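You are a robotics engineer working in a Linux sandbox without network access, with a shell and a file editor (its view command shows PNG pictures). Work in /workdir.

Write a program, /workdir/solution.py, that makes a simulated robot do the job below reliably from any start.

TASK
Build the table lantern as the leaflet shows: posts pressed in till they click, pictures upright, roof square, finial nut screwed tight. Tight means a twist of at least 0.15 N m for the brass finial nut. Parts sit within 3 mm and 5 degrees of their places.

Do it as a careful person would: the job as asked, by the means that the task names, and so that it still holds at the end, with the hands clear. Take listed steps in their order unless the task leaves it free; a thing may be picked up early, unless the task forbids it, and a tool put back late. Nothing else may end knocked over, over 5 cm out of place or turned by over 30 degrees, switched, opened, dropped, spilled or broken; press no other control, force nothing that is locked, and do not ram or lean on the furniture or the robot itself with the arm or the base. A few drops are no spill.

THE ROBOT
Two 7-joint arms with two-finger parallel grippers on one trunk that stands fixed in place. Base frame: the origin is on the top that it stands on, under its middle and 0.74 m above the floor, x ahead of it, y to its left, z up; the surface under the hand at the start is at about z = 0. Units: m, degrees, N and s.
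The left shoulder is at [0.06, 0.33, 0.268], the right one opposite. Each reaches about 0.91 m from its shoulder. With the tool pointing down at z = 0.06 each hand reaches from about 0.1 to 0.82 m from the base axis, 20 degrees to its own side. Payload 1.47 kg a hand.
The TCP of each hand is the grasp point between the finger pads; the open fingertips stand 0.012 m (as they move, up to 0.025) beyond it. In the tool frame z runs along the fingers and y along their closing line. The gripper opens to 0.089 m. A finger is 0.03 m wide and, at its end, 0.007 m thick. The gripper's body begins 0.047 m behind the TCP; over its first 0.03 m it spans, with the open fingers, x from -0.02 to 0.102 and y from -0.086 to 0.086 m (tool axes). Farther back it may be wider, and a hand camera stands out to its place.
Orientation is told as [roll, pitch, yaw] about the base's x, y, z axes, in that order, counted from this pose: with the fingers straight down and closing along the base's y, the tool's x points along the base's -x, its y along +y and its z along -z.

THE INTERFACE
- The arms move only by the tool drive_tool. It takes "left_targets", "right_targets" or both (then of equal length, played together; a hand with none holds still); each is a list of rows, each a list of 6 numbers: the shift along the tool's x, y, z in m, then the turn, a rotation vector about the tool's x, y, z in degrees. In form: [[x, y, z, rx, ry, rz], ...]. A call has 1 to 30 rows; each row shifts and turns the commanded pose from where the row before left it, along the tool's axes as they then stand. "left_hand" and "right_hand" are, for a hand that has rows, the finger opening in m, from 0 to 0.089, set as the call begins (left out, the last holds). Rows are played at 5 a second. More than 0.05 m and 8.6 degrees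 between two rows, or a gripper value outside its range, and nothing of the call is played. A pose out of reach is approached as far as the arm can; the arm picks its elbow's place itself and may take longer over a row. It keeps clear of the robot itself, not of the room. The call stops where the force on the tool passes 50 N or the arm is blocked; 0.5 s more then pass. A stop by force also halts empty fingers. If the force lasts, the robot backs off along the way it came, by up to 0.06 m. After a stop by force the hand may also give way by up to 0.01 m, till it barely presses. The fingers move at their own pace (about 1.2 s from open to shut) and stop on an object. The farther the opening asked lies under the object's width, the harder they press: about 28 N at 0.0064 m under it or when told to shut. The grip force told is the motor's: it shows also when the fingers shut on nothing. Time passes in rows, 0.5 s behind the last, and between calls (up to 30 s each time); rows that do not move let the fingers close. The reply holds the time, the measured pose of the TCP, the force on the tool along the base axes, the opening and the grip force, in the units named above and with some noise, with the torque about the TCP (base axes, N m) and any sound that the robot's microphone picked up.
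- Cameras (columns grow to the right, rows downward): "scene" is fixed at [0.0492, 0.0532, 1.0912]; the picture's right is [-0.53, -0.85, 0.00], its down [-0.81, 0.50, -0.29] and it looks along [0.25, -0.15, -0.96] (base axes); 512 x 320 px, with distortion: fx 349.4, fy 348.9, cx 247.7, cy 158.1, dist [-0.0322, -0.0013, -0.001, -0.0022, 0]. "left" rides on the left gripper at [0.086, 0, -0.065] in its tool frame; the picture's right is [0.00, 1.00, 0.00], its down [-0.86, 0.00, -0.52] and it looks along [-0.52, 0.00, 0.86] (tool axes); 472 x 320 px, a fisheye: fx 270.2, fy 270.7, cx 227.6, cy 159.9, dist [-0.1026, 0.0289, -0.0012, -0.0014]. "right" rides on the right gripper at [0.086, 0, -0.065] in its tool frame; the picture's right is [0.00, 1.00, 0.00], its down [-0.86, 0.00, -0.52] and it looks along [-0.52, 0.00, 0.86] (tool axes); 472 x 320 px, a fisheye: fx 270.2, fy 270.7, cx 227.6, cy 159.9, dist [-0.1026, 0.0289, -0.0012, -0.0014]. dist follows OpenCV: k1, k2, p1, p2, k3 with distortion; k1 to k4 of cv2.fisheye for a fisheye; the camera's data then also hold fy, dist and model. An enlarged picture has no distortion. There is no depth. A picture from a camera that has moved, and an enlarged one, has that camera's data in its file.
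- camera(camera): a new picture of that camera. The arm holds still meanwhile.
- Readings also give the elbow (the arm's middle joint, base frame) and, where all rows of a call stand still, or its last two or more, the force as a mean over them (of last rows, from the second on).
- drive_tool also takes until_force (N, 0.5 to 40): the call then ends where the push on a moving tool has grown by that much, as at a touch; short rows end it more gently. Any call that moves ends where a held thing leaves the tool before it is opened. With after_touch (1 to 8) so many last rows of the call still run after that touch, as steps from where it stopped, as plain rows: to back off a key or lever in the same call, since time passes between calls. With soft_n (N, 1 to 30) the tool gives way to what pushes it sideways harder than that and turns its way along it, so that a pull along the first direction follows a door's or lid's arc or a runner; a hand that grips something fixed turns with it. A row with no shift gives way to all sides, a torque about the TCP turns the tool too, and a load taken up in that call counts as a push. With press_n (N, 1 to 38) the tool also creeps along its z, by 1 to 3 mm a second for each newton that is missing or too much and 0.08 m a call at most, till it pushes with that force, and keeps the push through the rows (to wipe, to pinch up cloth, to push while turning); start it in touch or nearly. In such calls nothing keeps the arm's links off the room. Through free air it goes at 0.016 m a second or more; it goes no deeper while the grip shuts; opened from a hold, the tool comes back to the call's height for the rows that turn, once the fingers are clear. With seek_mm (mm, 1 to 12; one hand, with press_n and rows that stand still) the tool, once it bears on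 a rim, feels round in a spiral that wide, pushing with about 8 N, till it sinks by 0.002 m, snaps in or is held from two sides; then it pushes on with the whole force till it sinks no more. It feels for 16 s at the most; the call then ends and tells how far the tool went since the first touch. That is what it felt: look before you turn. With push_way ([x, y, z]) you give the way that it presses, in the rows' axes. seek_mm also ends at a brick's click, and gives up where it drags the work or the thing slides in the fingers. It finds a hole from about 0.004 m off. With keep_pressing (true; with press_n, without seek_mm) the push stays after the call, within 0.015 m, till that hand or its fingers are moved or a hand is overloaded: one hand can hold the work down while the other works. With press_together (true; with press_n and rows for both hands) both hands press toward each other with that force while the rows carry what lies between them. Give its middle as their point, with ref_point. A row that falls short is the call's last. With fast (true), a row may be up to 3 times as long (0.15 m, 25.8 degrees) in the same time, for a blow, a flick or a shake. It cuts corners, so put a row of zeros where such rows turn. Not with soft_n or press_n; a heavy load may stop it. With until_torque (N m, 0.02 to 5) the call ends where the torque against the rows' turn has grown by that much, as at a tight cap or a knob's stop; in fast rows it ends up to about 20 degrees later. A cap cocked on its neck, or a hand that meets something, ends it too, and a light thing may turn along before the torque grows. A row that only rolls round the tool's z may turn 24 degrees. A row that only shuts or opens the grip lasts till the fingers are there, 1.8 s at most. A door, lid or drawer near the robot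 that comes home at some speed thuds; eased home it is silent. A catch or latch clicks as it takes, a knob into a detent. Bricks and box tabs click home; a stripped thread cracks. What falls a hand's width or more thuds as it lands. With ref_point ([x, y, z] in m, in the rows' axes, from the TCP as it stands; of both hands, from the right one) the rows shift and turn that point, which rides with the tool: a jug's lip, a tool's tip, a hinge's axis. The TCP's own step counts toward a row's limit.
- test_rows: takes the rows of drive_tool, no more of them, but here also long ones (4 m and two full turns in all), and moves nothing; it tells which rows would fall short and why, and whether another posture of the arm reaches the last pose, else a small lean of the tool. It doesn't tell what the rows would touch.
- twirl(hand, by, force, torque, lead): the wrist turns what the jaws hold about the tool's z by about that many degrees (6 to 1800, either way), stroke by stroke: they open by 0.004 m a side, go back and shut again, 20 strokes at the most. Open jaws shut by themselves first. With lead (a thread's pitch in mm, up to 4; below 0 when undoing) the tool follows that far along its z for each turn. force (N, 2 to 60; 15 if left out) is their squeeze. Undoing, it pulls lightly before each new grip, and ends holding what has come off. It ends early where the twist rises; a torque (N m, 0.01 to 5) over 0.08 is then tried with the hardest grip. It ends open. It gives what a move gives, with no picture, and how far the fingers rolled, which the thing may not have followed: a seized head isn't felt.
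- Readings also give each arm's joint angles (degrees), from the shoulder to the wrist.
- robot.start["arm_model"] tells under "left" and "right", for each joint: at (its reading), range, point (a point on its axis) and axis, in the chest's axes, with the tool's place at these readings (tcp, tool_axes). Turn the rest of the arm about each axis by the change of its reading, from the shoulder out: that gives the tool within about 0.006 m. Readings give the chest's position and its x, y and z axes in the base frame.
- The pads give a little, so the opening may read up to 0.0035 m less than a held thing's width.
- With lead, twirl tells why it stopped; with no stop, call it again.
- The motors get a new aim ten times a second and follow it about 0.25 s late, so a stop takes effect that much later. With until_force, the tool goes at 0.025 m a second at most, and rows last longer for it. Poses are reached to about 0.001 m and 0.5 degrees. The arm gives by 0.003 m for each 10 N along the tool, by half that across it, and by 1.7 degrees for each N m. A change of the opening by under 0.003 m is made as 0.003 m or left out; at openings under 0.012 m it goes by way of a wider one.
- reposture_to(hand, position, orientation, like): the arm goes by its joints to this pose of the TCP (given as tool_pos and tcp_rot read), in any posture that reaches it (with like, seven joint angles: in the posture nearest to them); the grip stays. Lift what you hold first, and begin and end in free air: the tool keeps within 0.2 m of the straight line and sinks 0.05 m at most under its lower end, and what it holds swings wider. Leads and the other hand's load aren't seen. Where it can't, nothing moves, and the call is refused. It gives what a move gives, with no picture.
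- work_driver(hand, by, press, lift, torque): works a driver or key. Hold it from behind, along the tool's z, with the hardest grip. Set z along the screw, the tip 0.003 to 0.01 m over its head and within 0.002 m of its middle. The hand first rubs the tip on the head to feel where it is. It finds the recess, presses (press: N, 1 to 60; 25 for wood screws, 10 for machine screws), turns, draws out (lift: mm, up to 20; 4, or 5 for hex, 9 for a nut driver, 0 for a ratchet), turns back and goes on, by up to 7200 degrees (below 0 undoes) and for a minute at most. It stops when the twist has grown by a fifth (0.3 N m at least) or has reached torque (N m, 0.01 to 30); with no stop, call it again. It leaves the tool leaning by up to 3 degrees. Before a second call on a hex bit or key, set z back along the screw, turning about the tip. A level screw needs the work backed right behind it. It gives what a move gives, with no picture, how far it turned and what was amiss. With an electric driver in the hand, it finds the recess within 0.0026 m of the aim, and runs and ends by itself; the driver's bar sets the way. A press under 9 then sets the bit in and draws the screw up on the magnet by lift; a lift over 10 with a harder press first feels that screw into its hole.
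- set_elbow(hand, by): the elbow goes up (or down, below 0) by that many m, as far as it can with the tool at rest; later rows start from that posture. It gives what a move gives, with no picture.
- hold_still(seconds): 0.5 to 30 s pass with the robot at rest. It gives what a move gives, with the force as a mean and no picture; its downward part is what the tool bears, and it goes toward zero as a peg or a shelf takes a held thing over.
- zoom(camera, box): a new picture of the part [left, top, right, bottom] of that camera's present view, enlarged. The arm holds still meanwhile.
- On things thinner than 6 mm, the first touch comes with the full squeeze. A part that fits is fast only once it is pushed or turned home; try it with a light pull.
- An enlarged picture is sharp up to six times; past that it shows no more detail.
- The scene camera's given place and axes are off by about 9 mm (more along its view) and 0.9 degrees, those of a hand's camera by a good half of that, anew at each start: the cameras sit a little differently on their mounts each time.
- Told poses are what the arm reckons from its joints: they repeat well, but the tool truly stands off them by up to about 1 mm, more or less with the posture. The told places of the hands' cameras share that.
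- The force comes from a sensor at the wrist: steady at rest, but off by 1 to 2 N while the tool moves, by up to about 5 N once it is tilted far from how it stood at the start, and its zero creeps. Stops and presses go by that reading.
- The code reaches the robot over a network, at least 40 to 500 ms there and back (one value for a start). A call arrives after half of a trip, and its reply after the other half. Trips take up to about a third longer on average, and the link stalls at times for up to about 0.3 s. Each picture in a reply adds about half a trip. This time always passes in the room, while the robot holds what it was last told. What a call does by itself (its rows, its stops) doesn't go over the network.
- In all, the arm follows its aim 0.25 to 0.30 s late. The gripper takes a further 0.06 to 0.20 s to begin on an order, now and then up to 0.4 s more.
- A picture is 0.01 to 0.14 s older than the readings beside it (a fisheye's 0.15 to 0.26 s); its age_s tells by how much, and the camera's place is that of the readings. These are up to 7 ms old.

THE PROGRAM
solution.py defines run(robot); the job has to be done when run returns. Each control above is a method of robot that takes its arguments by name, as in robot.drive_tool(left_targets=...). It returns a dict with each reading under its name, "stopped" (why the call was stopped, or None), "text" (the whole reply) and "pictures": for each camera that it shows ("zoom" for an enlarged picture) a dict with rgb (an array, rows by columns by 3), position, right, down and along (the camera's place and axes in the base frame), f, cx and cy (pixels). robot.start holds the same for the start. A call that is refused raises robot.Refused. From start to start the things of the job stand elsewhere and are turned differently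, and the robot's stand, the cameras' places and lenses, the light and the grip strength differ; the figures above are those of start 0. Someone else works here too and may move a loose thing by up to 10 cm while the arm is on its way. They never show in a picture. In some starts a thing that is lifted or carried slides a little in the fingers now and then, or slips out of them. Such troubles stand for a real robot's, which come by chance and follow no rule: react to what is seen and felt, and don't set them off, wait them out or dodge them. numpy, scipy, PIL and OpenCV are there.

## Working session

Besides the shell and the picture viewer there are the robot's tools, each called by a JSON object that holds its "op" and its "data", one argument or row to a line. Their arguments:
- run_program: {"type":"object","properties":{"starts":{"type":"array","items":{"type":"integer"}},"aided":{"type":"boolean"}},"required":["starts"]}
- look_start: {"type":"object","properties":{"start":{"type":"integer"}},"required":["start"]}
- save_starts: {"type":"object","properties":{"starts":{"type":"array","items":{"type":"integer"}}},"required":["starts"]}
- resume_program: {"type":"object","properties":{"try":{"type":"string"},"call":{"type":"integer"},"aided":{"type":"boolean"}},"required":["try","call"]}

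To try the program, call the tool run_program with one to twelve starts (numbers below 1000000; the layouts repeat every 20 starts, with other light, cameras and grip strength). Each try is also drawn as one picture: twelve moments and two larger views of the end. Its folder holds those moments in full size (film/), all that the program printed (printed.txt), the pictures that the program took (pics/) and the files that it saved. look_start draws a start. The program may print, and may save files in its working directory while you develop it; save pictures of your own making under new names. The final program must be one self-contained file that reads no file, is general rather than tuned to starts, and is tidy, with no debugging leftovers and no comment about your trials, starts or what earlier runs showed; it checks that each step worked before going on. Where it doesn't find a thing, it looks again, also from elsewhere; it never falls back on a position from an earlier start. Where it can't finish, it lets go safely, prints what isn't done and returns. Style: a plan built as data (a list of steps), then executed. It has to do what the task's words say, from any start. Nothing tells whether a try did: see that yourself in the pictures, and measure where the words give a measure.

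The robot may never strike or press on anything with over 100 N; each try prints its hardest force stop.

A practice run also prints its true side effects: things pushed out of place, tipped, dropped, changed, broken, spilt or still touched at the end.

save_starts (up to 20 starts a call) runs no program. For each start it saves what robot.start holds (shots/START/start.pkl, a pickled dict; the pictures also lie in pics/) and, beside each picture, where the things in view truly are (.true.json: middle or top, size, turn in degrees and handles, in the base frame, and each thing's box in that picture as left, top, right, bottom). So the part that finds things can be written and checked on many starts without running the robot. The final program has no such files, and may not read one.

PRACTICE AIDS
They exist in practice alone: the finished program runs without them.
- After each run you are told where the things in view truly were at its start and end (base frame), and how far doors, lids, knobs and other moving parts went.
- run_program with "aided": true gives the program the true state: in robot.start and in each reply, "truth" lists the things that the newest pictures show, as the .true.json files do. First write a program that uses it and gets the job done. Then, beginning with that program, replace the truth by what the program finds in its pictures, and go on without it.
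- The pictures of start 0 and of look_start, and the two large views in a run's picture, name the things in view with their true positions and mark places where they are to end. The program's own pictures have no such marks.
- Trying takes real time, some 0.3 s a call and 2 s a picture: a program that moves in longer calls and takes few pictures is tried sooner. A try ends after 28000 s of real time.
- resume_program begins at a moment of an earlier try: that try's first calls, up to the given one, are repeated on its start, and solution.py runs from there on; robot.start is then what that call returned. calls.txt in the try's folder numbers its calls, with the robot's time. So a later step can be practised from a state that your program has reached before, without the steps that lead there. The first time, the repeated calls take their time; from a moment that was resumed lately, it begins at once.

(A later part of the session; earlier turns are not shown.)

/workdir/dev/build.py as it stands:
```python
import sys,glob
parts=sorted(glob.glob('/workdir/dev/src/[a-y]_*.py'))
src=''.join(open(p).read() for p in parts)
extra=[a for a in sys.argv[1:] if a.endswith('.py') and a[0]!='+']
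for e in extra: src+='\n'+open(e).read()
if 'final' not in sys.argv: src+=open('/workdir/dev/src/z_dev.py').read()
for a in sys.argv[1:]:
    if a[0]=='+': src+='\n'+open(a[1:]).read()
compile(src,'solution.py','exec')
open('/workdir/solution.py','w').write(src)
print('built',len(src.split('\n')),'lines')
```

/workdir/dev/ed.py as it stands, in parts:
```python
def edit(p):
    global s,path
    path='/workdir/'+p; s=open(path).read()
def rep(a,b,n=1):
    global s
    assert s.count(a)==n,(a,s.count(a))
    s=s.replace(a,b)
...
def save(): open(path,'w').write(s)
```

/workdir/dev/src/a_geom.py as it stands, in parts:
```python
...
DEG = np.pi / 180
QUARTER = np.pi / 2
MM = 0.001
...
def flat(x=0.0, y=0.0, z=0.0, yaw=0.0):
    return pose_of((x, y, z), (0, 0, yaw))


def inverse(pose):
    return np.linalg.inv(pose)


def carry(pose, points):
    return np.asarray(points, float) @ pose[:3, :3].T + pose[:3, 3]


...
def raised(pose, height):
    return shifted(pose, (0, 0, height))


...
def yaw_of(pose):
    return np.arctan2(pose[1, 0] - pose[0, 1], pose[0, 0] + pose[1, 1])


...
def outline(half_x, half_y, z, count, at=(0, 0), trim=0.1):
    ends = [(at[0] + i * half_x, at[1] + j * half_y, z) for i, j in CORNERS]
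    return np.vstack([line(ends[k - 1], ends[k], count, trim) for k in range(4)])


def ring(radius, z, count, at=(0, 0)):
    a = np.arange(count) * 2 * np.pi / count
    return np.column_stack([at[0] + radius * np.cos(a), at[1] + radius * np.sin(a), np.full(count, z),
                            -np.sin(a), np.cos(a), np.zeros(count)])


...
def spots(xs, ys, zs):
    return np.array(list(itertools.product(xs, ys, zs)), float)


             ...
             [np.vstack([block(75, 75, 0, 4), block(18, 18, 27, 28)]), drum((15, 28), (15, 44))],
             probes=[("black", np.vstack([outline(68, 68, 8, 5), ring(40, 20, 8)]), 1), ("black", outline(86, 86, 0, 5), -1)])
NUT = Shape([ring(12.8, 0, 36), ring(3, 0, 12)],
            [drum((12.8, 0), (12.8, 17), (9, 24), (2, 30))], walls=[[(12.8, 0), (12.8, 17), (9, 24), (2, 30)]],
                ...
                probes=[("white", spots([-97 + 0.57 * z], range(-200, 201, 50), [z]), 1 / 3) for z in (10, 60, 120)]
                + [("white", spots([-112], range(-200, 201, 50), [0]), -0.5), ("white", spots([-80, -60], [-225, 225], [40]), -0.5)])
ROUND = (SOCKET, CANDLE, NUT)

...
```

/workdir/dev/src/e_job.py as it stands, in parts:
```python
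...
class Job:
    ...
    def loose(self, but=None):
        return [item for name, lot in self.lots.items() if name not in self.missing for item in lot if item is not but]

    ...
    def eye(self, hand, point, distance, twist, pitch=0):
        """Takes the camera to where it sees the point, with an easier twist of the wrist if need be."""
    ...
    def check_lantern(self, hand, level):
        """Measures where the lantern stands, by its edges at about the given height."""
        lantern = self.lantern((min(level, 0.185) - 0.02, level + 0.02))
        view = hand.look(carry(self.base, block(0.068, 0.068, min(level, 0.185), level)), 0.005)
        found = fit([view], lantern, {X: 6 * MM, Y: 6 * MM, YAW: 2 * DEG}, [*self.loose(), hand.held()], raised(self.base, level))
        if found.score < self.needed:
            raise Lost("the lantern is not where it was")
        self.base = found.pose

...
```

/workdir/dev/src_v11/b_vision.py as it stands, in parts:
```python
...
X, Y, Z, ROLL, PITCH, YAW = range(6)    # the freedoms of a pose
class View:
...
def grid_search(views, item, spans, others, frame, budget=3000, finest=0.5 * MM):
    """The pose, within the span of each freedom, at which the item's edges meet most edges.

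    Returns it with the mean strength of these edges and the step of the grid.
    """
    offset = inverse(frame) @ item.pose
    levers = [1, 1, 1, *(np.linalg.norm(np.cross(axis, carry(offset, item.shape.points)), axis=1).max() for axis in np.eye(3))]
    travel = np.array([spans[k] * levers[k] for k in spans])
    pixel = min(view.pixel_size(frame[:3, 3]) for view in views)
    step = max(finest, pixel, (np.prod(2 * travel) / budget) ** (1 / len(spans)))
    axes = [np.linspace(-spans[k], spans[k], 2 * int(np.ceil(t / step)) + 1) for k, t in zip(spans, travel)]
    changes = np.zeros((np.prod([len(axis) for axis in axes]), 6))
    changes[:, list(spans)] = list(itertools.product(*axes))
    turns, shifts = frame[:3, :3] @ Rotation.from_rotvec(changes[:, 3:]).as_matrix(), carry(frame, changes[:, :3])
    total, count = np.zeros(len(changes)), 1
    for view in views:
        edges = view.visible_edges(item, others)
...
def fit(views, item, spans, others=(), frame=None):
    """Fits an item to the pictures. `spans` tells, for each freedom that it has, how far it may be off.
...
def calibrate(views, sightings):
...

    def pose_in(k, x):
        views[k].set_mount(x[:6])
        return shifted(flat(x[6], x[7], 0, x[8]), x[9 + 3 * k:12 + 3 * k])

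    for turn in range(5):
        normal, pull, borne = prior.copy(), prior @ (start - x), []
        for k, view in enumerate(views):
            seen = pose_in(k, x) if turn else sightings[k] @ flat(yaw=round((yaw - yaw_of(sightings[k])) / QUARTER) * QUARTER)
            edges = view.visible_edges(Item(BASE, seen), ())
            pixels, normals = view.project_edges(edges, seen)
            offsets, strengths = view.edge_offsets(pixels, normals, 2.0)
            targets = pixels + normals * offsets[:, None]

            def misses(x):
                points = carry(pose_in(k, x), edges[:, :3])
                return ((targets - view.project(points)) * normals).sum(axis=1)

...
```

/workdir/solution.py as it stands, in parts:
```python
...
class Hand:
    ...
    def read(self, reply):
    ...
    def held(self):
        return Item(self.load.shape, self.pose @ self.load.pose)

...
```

```bash
cd /workdir && python3 - <<'E'
exec(open('/workdir/dev/ed.py').read())
edit('dev/src/a_geom.py')
rep('''             probes=[("black", np.vstack([outline(68, 68, 8, 5), ring(40, 20, 8)]), 1), ("black", outline(86, 86, 0, 5), -1)])''',
'''             probes=[("black", np.vstack([outline(68, 68, 8, 5), ring(40, 20, 8)]), 1),
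                     ("black", outline(86, 86, 0, 5), -1)])''')
rep('''                + [("white", spots([-112], range(-200, 201, 50), [0]), -0.5), ("white", spots([-80, -60], [-225, 225], [40]), -0.5)])''',
'''                + [("white", spots([-112], range(-200, 201, 50), [0]), -0.5),
                   ("white", spots([-80, -60], [-225, 225], [40]), -0.5)])''')
save()
edit('dev/src/b_vision.py')
rep('''    offset = inverse(frame) @ item.pose
    levers = [1, 1, 1, *(np.linalg.norm(np.cross(axis, carry(offset, item.shape.points)), axis=1).max() for axis in np.eye(3))]
''','''    offset = inverse(frame) @ item.pose
    corners = carry(offset, item.shape.points)
    levers = [1, 1, 1, *(np.linalg.norm(np.cross(axis, corners), axis=1).max() for axis in np.eye(3))]
''')
rep('''            seen = pose_in(k, x) if turn else sightings[k] @ flat(yaw=round((yaw - yaw_of(sightings[k])) / QUARTER) * QUARTER)
''','''            quarters = round((yaw - yaw_of(sightings[k])) / QUARTER)
            seen = pose_in(k, x) if turn else sightings[k] @ flat(yaw=quarters * QUARTER)
''')
save()
edit('dev/src/e_job.py')
rep('''        found = fit([view], lantern, {X: 6 * MM, Y: 6 * MM, YAW: 2 * DEG}, [*self.loose(), hand.held()], raised(self.base, level))
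''','''        spans = {X: 6 * MM, Y: 6 * MM, YAW: 2 * DEG}
        found = fit([view], lantern, spans, [*self.loose(), hand.held()], raised(self.base, level))
''')
save()
E
python3 dev/build.py final; awk 'length>120{print FNR": "length}' solution.py | tr '\n' ' '; grep -nE "open\(|pickle|truth|start ?[0-9]|trial|debug|TODO" solution.py; python3 - <<'E'
import ast,collections
src=open('/workdir/solution.py').read(); t=ast.parse(src)
defs=[n.name for n in ast.walk(t) if isinstance(n,(ast.FunctionDef,ast.ClassDef))]+[x.id for n in t.body if isinstance(n,ast.Assign) for tg in n.targets for x in ast.walk(tg) if isinstance(x,ast.Name)]
use=collections.Counter([n.id for n in ast.walk(t) if isinstance(n,ast.Name) and isinstance(n.ctx,ast.Load)]+[n.attr for n in ast.walk(t) if isinstance(n,ast.Attribute) and isinstance(n.ctx,ast.Load)])
print('unused',[d for d in defs if not use[d]])
print('attrs unused',{n.attr for n in ast.walk(t) if isinstance(n,ast.Attribute) and isinstance(n.ctx,ast.Store) and not use[n.attr]})
E
sed -n '/^def check_load/,/^class Job/p;/    def put/,/    def release/p;/    def finish/,$p' solution.py
```

```text
built 1577 lines
258: 124 259: 124 264: 121 815: 121 850: 122 851: 122 1119: 121 1209: 124 1228: 122 1249: 122 1335: 122 unused ['run', '__init__', '__init__', '__init__', '__init__', '__init__', '__init__']
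attrs unused set()
def check_load(hand):
    """Measures how the part sits in the fingers, with more play if it is not about where it was."""
    kind = KINDS[hand.load.shape]
    if not hand.holds(kind.width):
        raise Trouble(f"the {kind.name} slipped out of the fingers")
    view = hand.look(carry(hand.held().pose, kind.shape.points), 0.012)
    slender, wide = kind.shape in (POST, PANEL), kind.shape in (FRAME, ROOF)
    view.in_front = [] if slender else view.in_front
    grasp = inverse(hand.load.pose)
    yaw = yaw_of(grasp @ DOWN)
    play = max(0.01, kind.play + kind.grip - hand.load.pose[2, 3])
    body = Item(Group([Item(kind.shape, flat(yaw=-yaw))]), hand.held().pose @ flat(z=0.003 - play / 2, yaw=yaw))
    spans = {X: 0.4 * MM if slender or kind.shape is NUT else 2 * MM, Y: 1.5 * MM, Z: 0.003 + play / 2}
    spans.update({PITCH: 2 * DEG} if slender else {YAW: 3 * DEG} if wide else {})
    frame = body.pose @ flat(z=kind.grip)
    found = fit([view], body, spans, (), frame)
    for more in [{YAW: 30 * DEG}] * wide + [{X: 5 * MM, PITCH: 8 * DEG}]:
        if found.score < 0.65:
            other = fit([view], body, {**spans, **more}, (), frame)
            found = other if other.score > found.score + 0.12 else found
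    if found.score < 0.45:
        return
    seen = inverse(hand.pose) @ found.pose @ flat(yaw=-yaw)
    seen[1, 3] = (seen[1, 3] + hand.load.pose[1, 3]) / 2
    if kind.shape is PANEL and lean_of(grasp @ seen) < 2 * DEG:
        seen[:3, :3] = hand.load.pose[:3, :3]
    if kind.shape is POST:
        view = hand.look(carry(hand.pose @ seen, block(0.009, 0.009, 0, 0.02)), 0.02)
        view.in_front = []
        foot = fit([view], Item(POST_FOOT, hand.pose @ seen), {Y: 1.5 * MM, PITCH: 8 * DEG}, (), frame)
        seen = inverse(hand.pose) @ foot.pose if foot.score > 0.75 else seen
    hand.load = Item(kind.shape, seen)


class Job:
    def put(self, hand, step):
        """Brings the held part to its seat. Returns the seat, turned as the part lies on it."""
        hand.lift()
        seat = self.choose_seat(hand, step)
        if step.kind.aside:
            # A wide part comes near the shoulder only with the elbow up, which turns the shoulder's bulge away.
            self.travel(hand, hand.out_to(self.lookout(hand, step, seat), 0.33))
            hand.raise_elbow()
        for taps in TAPS:
            self.travel(hand, self.lookout(hand, step, seat))
            check_load(hand)
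            self.check_lantern(hand, step.seat[2, 3] + step.entry)
            over = raised(self.base @ seat @ inverse(hand.load.pose), step.entry + clearance(hand.load))
            if lean_of(over @ DOWN) > 5 * DEG:
                self.travel(hand, over)
            elif step.kind.aside:
                hand.move(over)
            if self.insert(hand, self.base @ seat, step.entry, step.loose, taps):
                return seat
            hand.lift()
        raise Trouble(f"the {step.name} does not go in")

    @staticmethod
    def insert(hand, target, entry, loose, taps):
        """Lowers the held part on its target, feeling round for the way in where it meets a rim."""
        goal = target @ inverse(hand.load.pose)
        if not hand.move(raised(goal, entry + 6 * MM), 0.01):
            return False
        for tap, shift in enumerate(taps):
            if tap:
                hand.follow([raised(hand.aim, 3 * MM), shifted(goal, (*shift, hand.aim[2, 3] - goal[2, 3] + 3 * MM))])
            for force in (4, 9):
                hand.sink(hand.gap(target) + 0.02, force, KINDS[hand.load.shape].pace)
                if not hand.touched or hand.opening < 1.5 * MM:
                    return False
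                if hand.gap(target) < loose:
                    return hand.gap(target) > -8 * MM
                if tap and hand.gap(target) > entry - 1 * MM:
                    break
            if hand.gap(target) < entry - 0.06:
                break
        return False

    @staticmethod
    def release(hand, kind):
    def finish(self):
        """Puts back whatever is still held, and takes the hands away."""
        for hand in self.hands:
            if hand.load:
                self.make_way(hand)
                hand.follow(self.route(hand, raised(hand.origin @ inverse(hand.load.pose), 0.05)))
                with contextlib.suppress(Trouble):
                    check_load(hand)
                    self.insert(hand, hand.origin, 0.035, 0.004, TAPS[0] + TAPS[2])
                hand.grip(hand.opening + 0.02)
                hand.load = None
        for hand in self.hands:
            self.park(hand)


def settle(hand, seat):
    """Presses a part that lies loose down on its seat."""
    hand.sink(0.02, 9, 0.002)
    if hand.gap(seat) > 4 * MM:
        raise Trouble("the part does not settle")
    return True


def click(hand, seat):
    """Presses a post in, harder each time and from straight above its hole. Tells whether it clicked.

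    A hard press slides the post up against the palm, whose height then shows if it stands in its hole at all.
    """
    height, lowest = hand.gap(seat), seat[2, 3] + POST.top - PALM
    for force in (19, 19, 25, 33):
        if not hand.clicked:
            hand.sink(min(0.04, hand.aim[2, 3] - lowest + 0.02), force, 0.002)
        if hand.clicked:
            return True
        if not hand.touched and hand.pose[2, 3] < lowest:
            break
        hand.move(shifted(hand.aim, (*(seat - hand.aim)[:2, 3], 0)), 0.002, until_force=12)
    slide = inverse(hand.pose)[:3, :3] @ (0, 0, height - hand.gap(seat))
    hand.load = Item(POST, shifted(hand.load.pose, slide))
    if abs(hand.pose[2, 3] - lowest) > 7 * MM:
        raise Trouble("the post does not click")
    return hand.clicked


def screw(hand, seat):
    """Turns the nut down its thread, which takes an upright hand and a deep hold. Tells whether it got tight.

    A nut that binds within its first turns may have caught the thread askew, and is undone again.
    """
    if lean_of(hand.pose @ DOWN) > 4 * DEG or hand.load.pose[2, 3] > KINDS[NUT].grip + 5 * MM:
        return False
    if hand.gap(seat) > 7.5 * MM:
        hand.sink(0.012, 4, 0.002)
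    total = 0
    for _ in range(4):
        turns, tight = hand.twirl(5, 0.25)
        total += turns
        if tight and total < 1.5:
            hand.twirl(-2, 0.6)
        if tight:
            return total >= 1.5
    return False


PLAN = [
    Step("socket", KINDS[SOCKET], flat(z=0.014), 0.016, 0.004, settle),
    Step("candle", KINDS[CANDLE], flat(z=0.018), 0.030, 0.004, settle),
    *[Step(f"post {k + 1}", KINDS[POST], flat(0.05 * i, 0.05 * j, 0.016), 0.014, 0.005, click)
      for k, (i, j) in enumerate(CORNERS)],
    *[Step(f"panel {k + 1}", KINDS[PANEL], flat(yaw=k * QUARTER) @ flat(0, 0.05, 0.030), 0.153, 0.004, settle)
      for k in range(4)],
    Step("top frame", KINDS[FRAME], flat(z=0.170), 0.013, 0.004, settle),
    Step("roof", KINDS[ROOF], flat(z=0.186), 0.056, 0.004, settle),
    Step("finial nut", KINDS[NUT], flat(z=0.230), 0.012, 0.009, screw),
]


def run(robot):
    job, steps = Job(robot), list(PLAN)
    try:
        for hand in job.hands[::-1]:
            job.park(hand)
        while steps:
            job.carry_out(steps[0])
            steps.pop(0)
        print("The lantern is built.")
    except (Trouble, robot.Refused) as trouble:
        print(f"Stopped, as {trouble}. Not done: {', '.join(step.name for step in steps)}.")
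    with contextlib.suppress(Trouble, robot.Refused):
        job.finish()
```

{"op": "run_program", "data": {
  "starts": [1008,1009,1010,1011,1012,1013,1014,1015]
}}

```text
start 1008: the program ran to its end; ended at 821 s after 336 calls; force stops 0; side effects: none; picture: runs/050_start1008/film.png
truly, at the start (base frame, m): lantern base middle [0.324, -0.195, 0.015], turned -75.0 degrees; painted panel middle [0.251, -0.398, 0.076], turned -88.0 degrees; painted panel middle [0.295, -0.396, 0.076], turned -88.0 degrees; painted panel middle [0.343, -0.395, 0.076], turned -88.0 degrees; painted panel middle [0.391, -0.393, 0.076], turned -88.0 degrees; brass candle socket middle [0.117, -0.054, 0.017], turned -178.0 degrees; battery candle middle [0.2, 0.004, 0.04], turned -14.0 degrees; lantern top frame middle [0.073, -0.477, 0.036], turned -179.0 degrees; lantern roof middle [0.445, -0.587, 0.022], turned -135.0 degrees; lantern post middle [0.387, 0.128, 0.092], turned -110.0 degrees; lantern post middle [0.37, 0.081, 0.092], turned -110.0 degrees; lantern post middle [0.352, 0.034, 0.092], turned -110.0 degrees; lantern post middle [0.335, -0.013, 0.092], turned -110.0 degrees; brass finial nut middle [0.142, -0.111, 0.015], turned 130.0 degrees; leaflet middle [0.557, -0.192, 0.133], turned -90.0 degrees; post holder middle [0.361, 0.057, 0.011], turned -110.0 degrees
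truly, at the end (base frame, m): lantern base middle [0.324, -0.195, 0.015], turned -75.0 degrees; painted panel middle [0.277, -0.209, 0.1], turned -75.0 degrees; painted panel middle [0.338, -0.244, 0.1], turned 15.0 degrees; painted panel middle [0.311, -0.147, 0.1], turned 15.0 degrees; painted panel middle [0.373, -0.182, 0.1], turned -75.0 degrees; brass candle socket middle [0.324, -0.195, 0.031], turned 152.0 degrees; battery candle middle [0.324, -0.196, 0.059], turned -44.0 degrees; lantern top frame middle [0.324, -0.195, 0.206], turned -74.0 degrees; lantern roof middle [0.325, -0.196, 0.208], turned 16.0 degrees; lantern post middle [0.386, -0.231, 0.1], turned -165.0 degrees; lantern post middle [0.289, -0.257, 0.1], turned -165.0 degrees; lantern post middle [0.263, -0.16, 0.1], turned -75.0 degrees; lantern post middle [0.36, -0.134, 0.1], turned -165.0 degrees; brass finial nut middle [0.324, -0.195, 0.245], turned 73.0 degrees; panel holder middle [0.321, -0.396, 0.015], turned -88.0 degrees; red tape gun middle [0.184, 0.784, 0.029], turned 10.0 degrees
socket: the fingers did not close on the socket
The lantern is built.

start 1009: the program ran to its end; ended at 778 s after 309 calls; force stops 0; side effects: none; picture: runs/050_start1009/film.png
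truly, at the start (base frame, m): lantern base middle [0.256, -0.13, 0.015], turned -101.0 degrees; painted panel middle [0.288, -0.31, 0.076], turned -92.0 degrees; painted panel middle [0.332, -0.311, 0.076], turned -92.0 degrees; painted panel middle [0.38, -0.312, 0.076], turned -92.0 degrees; painted panel middle [0.428, -0.313, 0.076], turned -92.0 degrees; brass candle socket middle [0.395, 0.246, 0.017], turned 85.0 degrees; battery candle middle [0.412, -0.123, 0.04], turned 119.0 degrees; lantern top frame middle [0.229, -0.49, 0.036], turned 94.0 degrees; lantern roof middle [0.56, -0.55, 0.022], turned 162.0 degrees; lantern post middle [0.429, 0.159, 0.092], turned -86.0 degrees; lantern post middle [0.432, 0.109, 0.092], turned -86.0 degrees; lantern post middle [0.435, 0.059, 0.092], turned -86.0 degrees; lantern post middle [0.438, 0.009, 0.092], turned -86.0 degrees; brass finial nut middle [0.244, 0.052, 0.015], turned 124.0 degrees; leaflet middle [0.654, -0.1, 0.133], turned -90.0 degrees; post holder middle [0.433, 0.084, 0.011], turned -86.0 degrees
truly, at the end (base frame, m): lantern base middle [0.257, -0.13, 0.015], turned -101.0 degrees; painted panel middle [0.248, -0.178, 0.1], turned -11.0 degrees; painted panel middle [0.306, -0.139, 0.1], turned -101.0 degrees; painted panel middle [0.267, -0.08, 0.1], turned -11.0 degrees; painted panel middle [0.208, -0.12, 0.1], turned -101.0 degrees; brass candle socket middle [0.258, -0.13, 0.031], turned 49.0 degrees; battery candle middle [0.257, -0.13, 0.059], turned 115.0 degrees; lantern top frame middle [0.257, -0.13, 0.206], turned 170.0 degrees; lantern roof middle [0.257, -0.129, 0.208], turned 170.0 degrees; lantern post middle [0.217, -0.071, 0.1], turned 169.0 degrees; lantern post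 middle [0.315, -0.09, 0.1], turned -101.0 degrees; lantern post middle [0.296, -0.188, 0.1], turned -101.0 degrees; lantern post middle [0.198, -0.169, 0.1], turned -101.0 degrees; brass finial nut middle [0.257, -0.13, 0.245], turned 93.0 degrees
The lantern is built.

start 1010: the program ran to its end; ended at 870 s after 339 calls; force stops 0; side effects: none; picture: runs/050_start1010/film.png
truly, at the start (base frame, m): lantern base middle [0.301, -0.116, 0.015], turned -89.0 degrees; painted panel middle [0.208, -0.272, 0.076], turned -91.0 degrees; painted panel middle [0.252, -0.273, 0.076], turned -91.0 degrees; painted panel middle [0.3, -0.273, 0.076], turned -91.0 degrees; painted panel middle [0.348, -0.274, 0.076], turned -91.0 degrees; brass candle socket middle [0.467, -0.22, 0.017], turned -175.0 degrees; battery candle middle [0.452, -0.122, 0.04], turned 9.0 degrees; lantern top frame middle [0.157, -0.522, 0.036], turned 76.0 degrees; lantern roof middle [0.456, -0.562, 0.022], turned 116.0 degrees; lantern post middle [0.43, 0.095, 0.092], turned -90.0 degrees; lantern post middle [0.43, 0.045, 0.092], turned -90.0 degrees; lantern post middle [0.43, -0.005, 0.092], turned -90.0 degrees; lantern post middle [0.43, -0.055, 0.092], turned -90.0 degrees; brass finial nut middle [0.288, 0.023, 0.015], turned 47.0 degrees; leaflet middle [0.654, -0.2, 0.133], turned -90.0 degrees; panel holder middle [0.278, -0.273, 0.015], turned -91.0 degrees
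truly, at the end (base frame, m): lantern base middle [0.302, -0.116, 0.015], turned -88.0 degrees; painted panel middle [0.304, -0.166, 0.1], turned -178.0 degrees; painted panel middle [0.352, -0.115, 0.1], turned -88.0 degrees; painted panel middle [0.3, -0.066, 0.1], turned 2.0 degrees; painted panel middle [0.252, -0.118, 0.1], turned 92.0 degrees; lantern top frame middle [0.302, -0.116, 0.206], turned -178.0 degrees; lantern roof middle [0.302, -0.116, 0.208], turned -178.0 degrees; lantern post middle [0.353, -0.165, 0.1], turned -88.0 degrees; lantern post middle [0.253, -0.168, 0.1], turned -178.0 degrees; lantern post middle [0.25, -0.068, 0.1], turned -88.0 degrees; lantern post middle [0.35, -0.065, 0.1], turned -88.0 degrees; brass finial nut middle [0.302, -0.116, 0.245], turned 15.0 degrees; red tape gun middle [0.284, 0.784, 0.029], turned 10.0 degrees
roof: the fingers did not close on the roof
The lantern is built.

start 1011: the program ran to its end; ended at 723 s after 306 calls; force stops 0; side effects: none; picture: runs/050_start1011/film.png
truly, at the start (base frame, m): lantern base middle [0.386, -0.054, 0.015], turned -122.0 degrees; painted panel middle [0.298, -0.233, 0.076], turned -118.0 degrees; painted panel middle [0.337, -0.254, 0.076], turned -118.0 degrees; painted panel middle [0.379, -0.277, 0.076], turned -118.0 degrees; painted panel middle [0.421, -0.3, 0.076], turned -118.0 degrees; brass candle socket middle [0.289, 0.191, 0.017], turned -25.0 degrees; battery candle middle [0.238, 0.104, 0.04], turned -165.0 degrees; lantern top frame middle [0.159, -0.469, 0.036], turned 92.0 degrees; lantern roof middle [0.653, -0.41, 0.022], turned -107.0 degrees; lantern post middle [0.4, 0.263, 0.092], turned -83.0 degrees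; lantern post middle [0.406, 0.214, 0.092], turned -83.0 degrees; lantern post middle [0.412, 0.164, 0.092], turned -83.0 degrees; lantern post middle [0.418, 0.114, 0.092], turned -83.0 degrees; brass finial nut middle [0.167, 0.151, 0.015], turned 1.0 degrees; post holder middle [0.409, 0.189, 0.011], turned -83.0 degrees; panel holder middle [0.359, -0.267, 0.015], turned -118.0 degrees
truly, at the end (base frame, m): lantern base middle [0.387, -0.054, 0.015], turned -122.0 degrees; painted panel middle [0.429, -0.08, 0.1], turned -122.0 degrees; painted panel middle [0.361, -0.096, 0.1], turned -32.0 degrees; painted panel middle [0.413, -0.012, 0.1], turned -32.0 degrees; painted panel middle [0.345, -0.027, 0.1], turned -122.0 degrees; brass candle socket middle [0.386, -0.054, 0.031], turned -58.0 degrees; battery candle middle [0.387, -0.053, 0.059], turned 163.0 degrees; lantern top frame middle [0.387, -0.054, 0.206], turned -122.0 degrees; lantern roof middle [0.387, -0.054, 0.208], turned -32.0 degrees; lantern post middle [0.402, -0.123, 0.1], turned -122.0 degrees; lantern post middle [0.318, -0.069, 0.1], turned -122.0 degrees; lantern post middle [0.371, 0.015, 0.1], turned -122.0 degrees; lantern post middle [0.456, -0.038, 0.1], turned -122.0 degrees; brass finial nut middle [0.387, -0.054, 0.245], turned -6.0 degrees
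The lantern is built.

start 1012: the program ran to its end; ended at 801 s after 341 calls; force stops 0; side effects: none; picture: runs/050_start1012/film.png
truly, at the start (base frame, m): lantern base middle [0.273, -0.189, 0.015], turned 68.0 degrees; painted panel middle [0.252, -0.411, 0.076], turned -75.0 degrees; painted panel middle [0.294, -0.4, 0.076], turned -75.0 degrees; painted panel middle [0.341, -0.387, 0.076], turned -75.0 degrees; painted panel middle [0.387, -0.375, 0.076], turned -75.0 degrees; brass candle socket middle [0.102, -0.014, 0.017], turned -153.0 degrees; battery candle middle [0.318, 0.146, 0.04], turned 57.0 degrees; lantern top frame middle [0.111, -0.564, 0.036], turned -58.0 degrees; lantern roof middle [0.389, -0.627, 0.022], turned -142.0 degrees; lantern post middle [0.448, 0.081, 0.092], turned -90.0 degrees; lantern post middle [0.449, 0.031, 0.092], turned -90.0 degrees; lantern post middle [0.449, -0.019, 0.092], turned -90.0 degrees; lantern post middle [0.449, -0.069, 0.092], turned -90.0 degrees; brass finial nut middle [0.264, -0.036, 0.015], turned 27.0 degrees; post holder middle [0.449, 0.006, 0.011], turned -90.0 degrees; leaflet middle [0.617, -0.206, 0.133], turned -88.0 degrees
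truly, at the end (base frame, m): lantern base middle [0.273, -0.189, 0.015], turned 68.0 degrees; painted panel middle [0.254, -0.235, 0.1], turned -22.0 degrees; painted panel middle [0.32, -0.207, 0.1], turned 68.0 degrees; painted panel middle [0.291, -0.143, 0.1], turned -22.0 degrees; painted panel middle [0.226, -0.17, 0.1], turned -112.0 degrees; brass candle socket middle [0.272, -0.189, 0.031], turned 173.0 degrees; battery candle middle [0.273, -0.189, 0.059], turned 35.0 degrees; lantern top frame middle [0.273, -0.189, 0.206], turned -21.0 degrees; lantern roof middle [0.273, -0.189, 0.208], turned 69.0 degrees; lantern post middle [0.245, -0.124, 0.1], turned -112.0 degrees; lantern post middle [0.338, -0.161, 0.1], turned -112.0 degrees; lantern post middle [0.3, -0.254, 0.1], turned -111.0 degrees; lantern post middle [0.208, -0.217, 0.1], turned -112.0 degrees; brass finial nut middle [0.273, -0.189, 0.245], turned -16.0 degrees; red tape gun middle [0.284, 0.784, 0.029], turned 10.0 degrees; panel holder middle [0.32, -0.393, 0.015], turned -75.0 degrees
socket: the fingers met something on the way to the socket
The lantern is built.

start 1013: the program ran to its end; ended at 790 s after 317 calls; force stops 0; side effects: none; picture: runs/050_start1013/film.png
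truly, at the start (base frame, m): lantern base middle [0.226, -0.057, 0.015], turned -175.0 degrees; painted panel middle [0.217, -0.273, 0.076], turned -81.0 degrees; painted panel middle [0.26, -0.266, 0.076], turned -81.0 degrees; painted panel middle [0.308, -0.259, 0.076], turned -81.0 degrees; painted panel middle [0.355, -0.252, 0.076], turned -81.0 degrees; brass candle socket middle [0.296, 0.298, 0.017], turned 127.0 degrees; battery candle middle [0.424, -0.066, 0.04], turned -119.0 degrees; lantern top frame middle [0.253, -0.457, 0.036], turned -114.0 degrees; lantern roof middle [0.527, -0.526, 0.022], turned 114.0 degrees; lantern post middle [0.39, 0.182, 0.092], turned -96.0 degrees; lantern post middle [0.385, 0.132, 0.092], turned -96.0 degrees; lantern post middle [0.38, 0.083, 0.092], turned -96.0 degrees; lantern post middle [0.375, 0.033, 0.092], turned -96.0 degrees; brass finial nut middle [0.217, 0.069, 0.015], turned -38.0 degrees; leaflet middle [0.593, -0.154, 0.133], turned -93.0 degrees; post holder middle [0.383, 0.108, 0.011], turned -96.0 degrees
truly, at the end (base frame, m): lantern base middle [0.226, -0.057, 0.015], turned -175.0 degrees; painted panel middle [0.222, -0.007, 0.1], turned 5.0 degrees; painted panel middle [0.177, -0.061, 0.1], turned -85.0 degrees; painted panel middle [0.231, -0.107, 0.1], turned 5.0 degrees; painted panel middle [0.276, -0.053, 0.1], turned -84.0 degrees; brass candle socket middle [0.227, -0.058, 0.031], turned 73.0 degrees; battery candle middle [0.226, -0.057, 0.059], turned -129.0 degrees; lantern top frame middle [0.226, -0.058, 0.206], turned 6.0 degrees; lantern roof middle [0.226, -0.057, 0.208], turned -174.0 degrees; lantern post middle [0.181, -0.112, 0.1], turned -85.0 degrees; lantern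 post middle [0.272, -0.003, 0.1], turned -175.0 degrees; lantern post middle [0.172, -0.012, 0.1], turned -175.0 degrees; lantern post middle [0.281, -0.102, 0.1], turned -85.0 degrees; brass finial nut middle [0.226, -0.058, 0.245], turned -50.0 degrees; red tape gun middle [0.234, 0.834, 0.029], turned 10.0 degrees
The lantern is built.

start 1014: the program ran to its end; ended at 754 s after 316 calls; force stops 0; side effects: none; picture: runs/050_start1014/film.png
truly, at the start (base frame, m): lantern base middle [0.452, -0.005, 0.015], turned 178.0 degrees; painted panel middle [0.284, -0.16, 0.076], turned -109.0 degrees; painted panel middle [0.325, -0.174, 0.076], turned -109.0 degrees; painted panel middle [0.371, -0.19, 0.076], turned -109.0 degrees; painted panel middle [0.416, -0.206, 0.076], turned -109.0 degrees; brass candle socket middle [0.28, -0.045, 0.017], turned 81.0 degrees; battery candle middle [0.479, 0.198, 0.04], turned 132.0 degrees; lantern top frame middle [0.21, -0.386, 0.036], turned -109.0 degrees; lantern roof middle [0.584, -0.395, 0.022], turned 124.0 degrees; lantern post middle [0.33, 0.284, 0.092], turned -93.0 degrees; lantern post middle [0.327, 0.234, 0.092], turned -93.0 degrees; lantern post middle [0.324, 0.185, 0.092], turned -93.0 degrees; lantern post middle [0.321, 0.135, 0.092], turned -93.0 degrees; brass finial nut middle [0.298, 0.372, 0.015], turned -176.0 degrees; post holder middle [0.326, 0.21, 0.011], turned -93.0 degrees; panel holder middle [0.35, -0.183, 0.015], turned -109.0 degrees
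truly, at the end (base frame, m): lantern base middle [0.453, -0.005, 0.015], turned 178.0 degrees; painted panel middle [0.503, -0.006, 0.1], turned -92.0 degrees; painted panel middle [0.455, 0.045, 0.1], turned 178.0 degrees; painted panel middle [0.403, -0.003, 0.1], turned -92.0 degrees; painted panel middle [0.451, -0.055, 0.1], turned 178.0 degrees; brass candle socket middle [0.453, -0.005, 0.031], turned 64.0 degrees; battery candle middle [0.452, -0.006, 0.059], turned 116.0 degrees; lantern top frame middle [0.453, -0.005, 0.206], turned -1.0 degrees; lantern roof middle [0.453, -0.005, 0.208], turned 179.0 degrees; lantern post middle [0.404, 0.047, 0.1], turned -92.0 degrees; lantern post middle [0.504, 0.043, 0.1], turned -2.0 degrees; lantern post middle [0.501, -0.057, 0.1], turned -92.0 degrees; lantern post middle [0.401, -0.053, 0.1], turned -92.0 degrees; brass finial nut middle [0.453, -0.005, 0.245], turned 117.0 degrees
The lantern is built.

start 1015: the program ran to its end; ended at 764 s after 316 calls; force stops 0; side effects: none; picture: runs/050_start1015/film.png
truly, at the start (base frame, m): lantern base middle [0.256, -0.096, 0.015], turned 179.0 degrees; painted panel middle [0.216, -0.285, 0.076], turned -74.0 degrees; painted panel middle [0.258, -0.274, 0.076], turned -74.0 degrees; painted panel middle [0.304, -0.261, 0.076], turned -74.0 degrees; painted panel middle [0.35, -0.248, 0.076], turned -74.0 degrees; brass candle socket middle [0.206, 0.062, 0.017], turned -147.0 degrees; battery candle middle [0.447, -0.207, 0.04], turned 0.0 degrees; lantern top frame middle [0.236, -0.46, 0.036], turned -83.0 degrees; lantern roof middle [0.447, -0.622, 0.022], turned 135.0 degrees; lantern post middle [0.431, 0.186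, 0.092], turned -128.0 degrees; lantern post middle [0.4, 0.147, 0.092], turned -128.0 degrees; lantern post middle [0.37, 0.107, 0.092], turned -128.0 degrees; lantern post middle [0.339, 0.068, 0.092], turned -128.0 degrees; brass finial nut middle [0.202, 0.214, 0.015], turned -105.0 degrees; post holder middle [0.385, 0.127, 0.011], turned -128.0 degrees; leaflet middle [0.615, -0.127, 0.133], turned -85.0 degrees
truly, at the end (base frame, m): lantern base middle [0.256, -0.096, 0.015], turned 179.0 degrees; painted panel middle [0.256, -0.146, 0.1], turned -1.0 degrees; painted panel middle [0.207, -0.096, 0.1], turned -91.0 degrees; painted panel middle [0.307, -0.097, 0.1], turned 89.0 degrees; painted panel middle [0.258, -0.046, 0.1], turned -1.0 degrees; brass candle socket middle [0.256, -0.096, 0.031], turned 123.0 degrees; battery candle middle [0.257, -0.097, 0.059], turned 30.0 degrees; lantern top frame middle [0.256, -0.096, 0.206], turned 0.0 degrees; lantern roof middle [0.257, -0.097, 0.208], turned -90.0 degrees; lantern post middle [0.307, -0.047, 0.1], turned -1.0 degrees; lantern post middle [0.306, -0.147, 0.1], turned -91.0 degrees; lantern post middle [0.206, -0.146, 0.1], turned 179.0 degrees; lantern post middle [0.207, -0.046, 0.1], turned -91.0 degrees; brass finial nut middle [0.256, -0.096, 0.245], turned -153.0 degrees
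The lantern is built.
```

```bash
cd /workdir; cp solution.py dev/final_050.py; ls runs/050_start1008 runs/050_start1008/film
```

```text
runs/050_start1008:
calls.txt
film
film.png
pics
printed.txt
solution.py

runs/050_start1008/film:
00_0s.png
01_23s.png
02_52s.png
03_81s.png
04_143s.png
05_213s.png
06_265s.png
07_330s.png
08_407s.png
09_482s.png
10_601s.png
11_821s.png
```

View /workdir/runs/050_start1012/film.png

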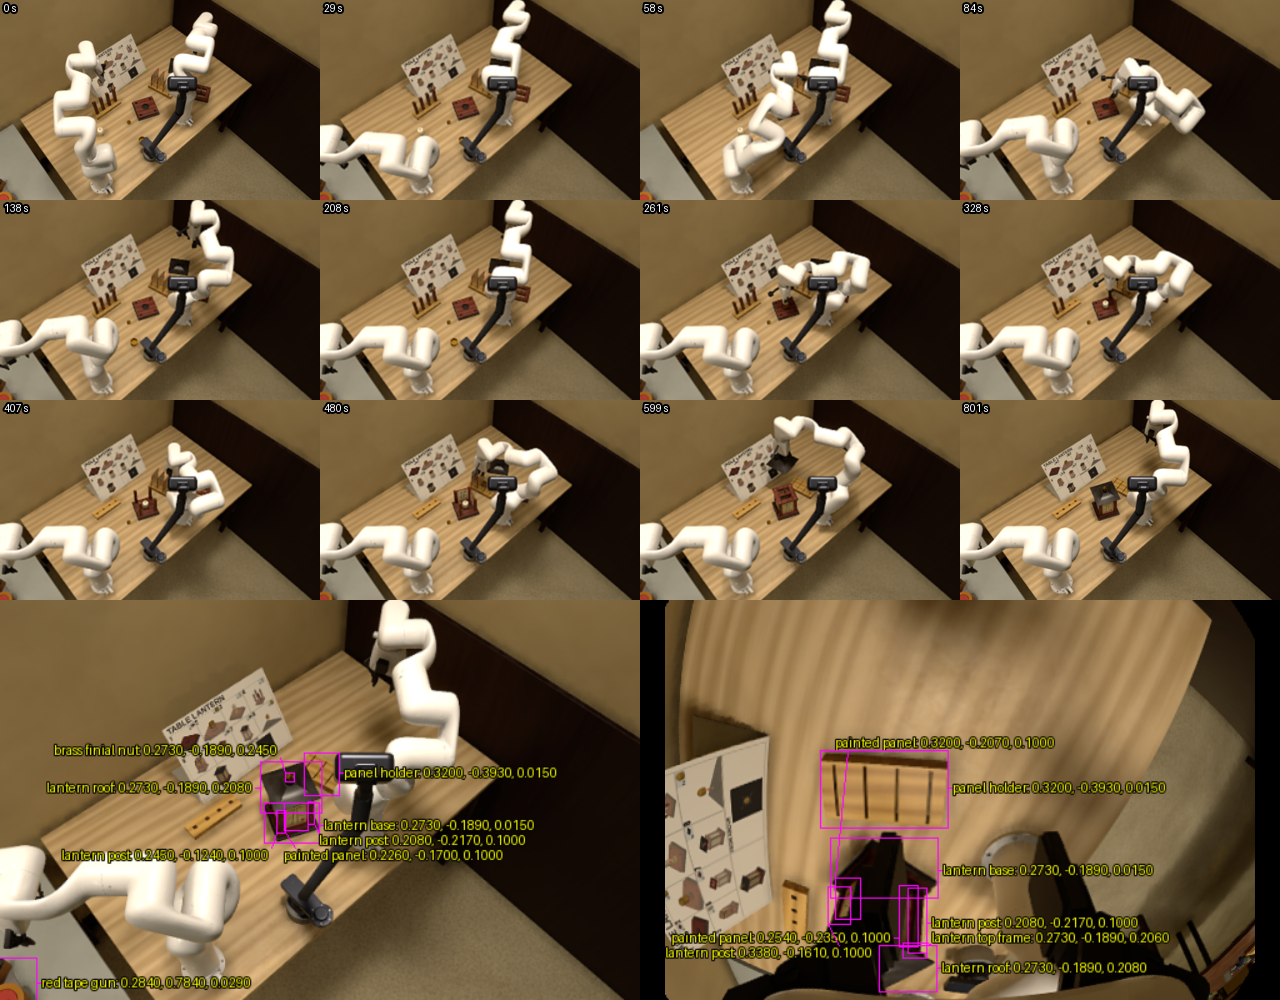

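```bash
cd /workdir && cmp solution.py dev/final_050.py && echo same && wc -l solution.py && ls runs | tail -12 && ps aux --sort=-%cpu | head -5
```

```text
same
1576 solution.py
049_start332
049_start333
049_start334
049_start366
050_start1008
050_start1009
050_start1010
050_start1011
050_start1012
050_start1013
050_start1014
050_start1015
USER       PID %CPU %MEM    VSZ   RSS TTY      STAT START   TIME COMMAND
root     18196  0.7  0.0      0     0 ?        I    10:58   5:46 [kdamond.0]
root         1  0.7  0.3  68032 15236 ?        S<Ll 06:00   7:48 /process_api --firecracker-init --addr 0.0.0.0:2024 --max-ws-buffer-size 32768 --block-local-connections --log-vsock-port 5002 --control-vsock-port 5001 --listen-vsock-port 2024 --tcp-readiness-only --auth-required
root      8807  0.0  0.0      0     0 ?        I    23:25   0:00 [kworker/0:0-virtio_vsock]
```

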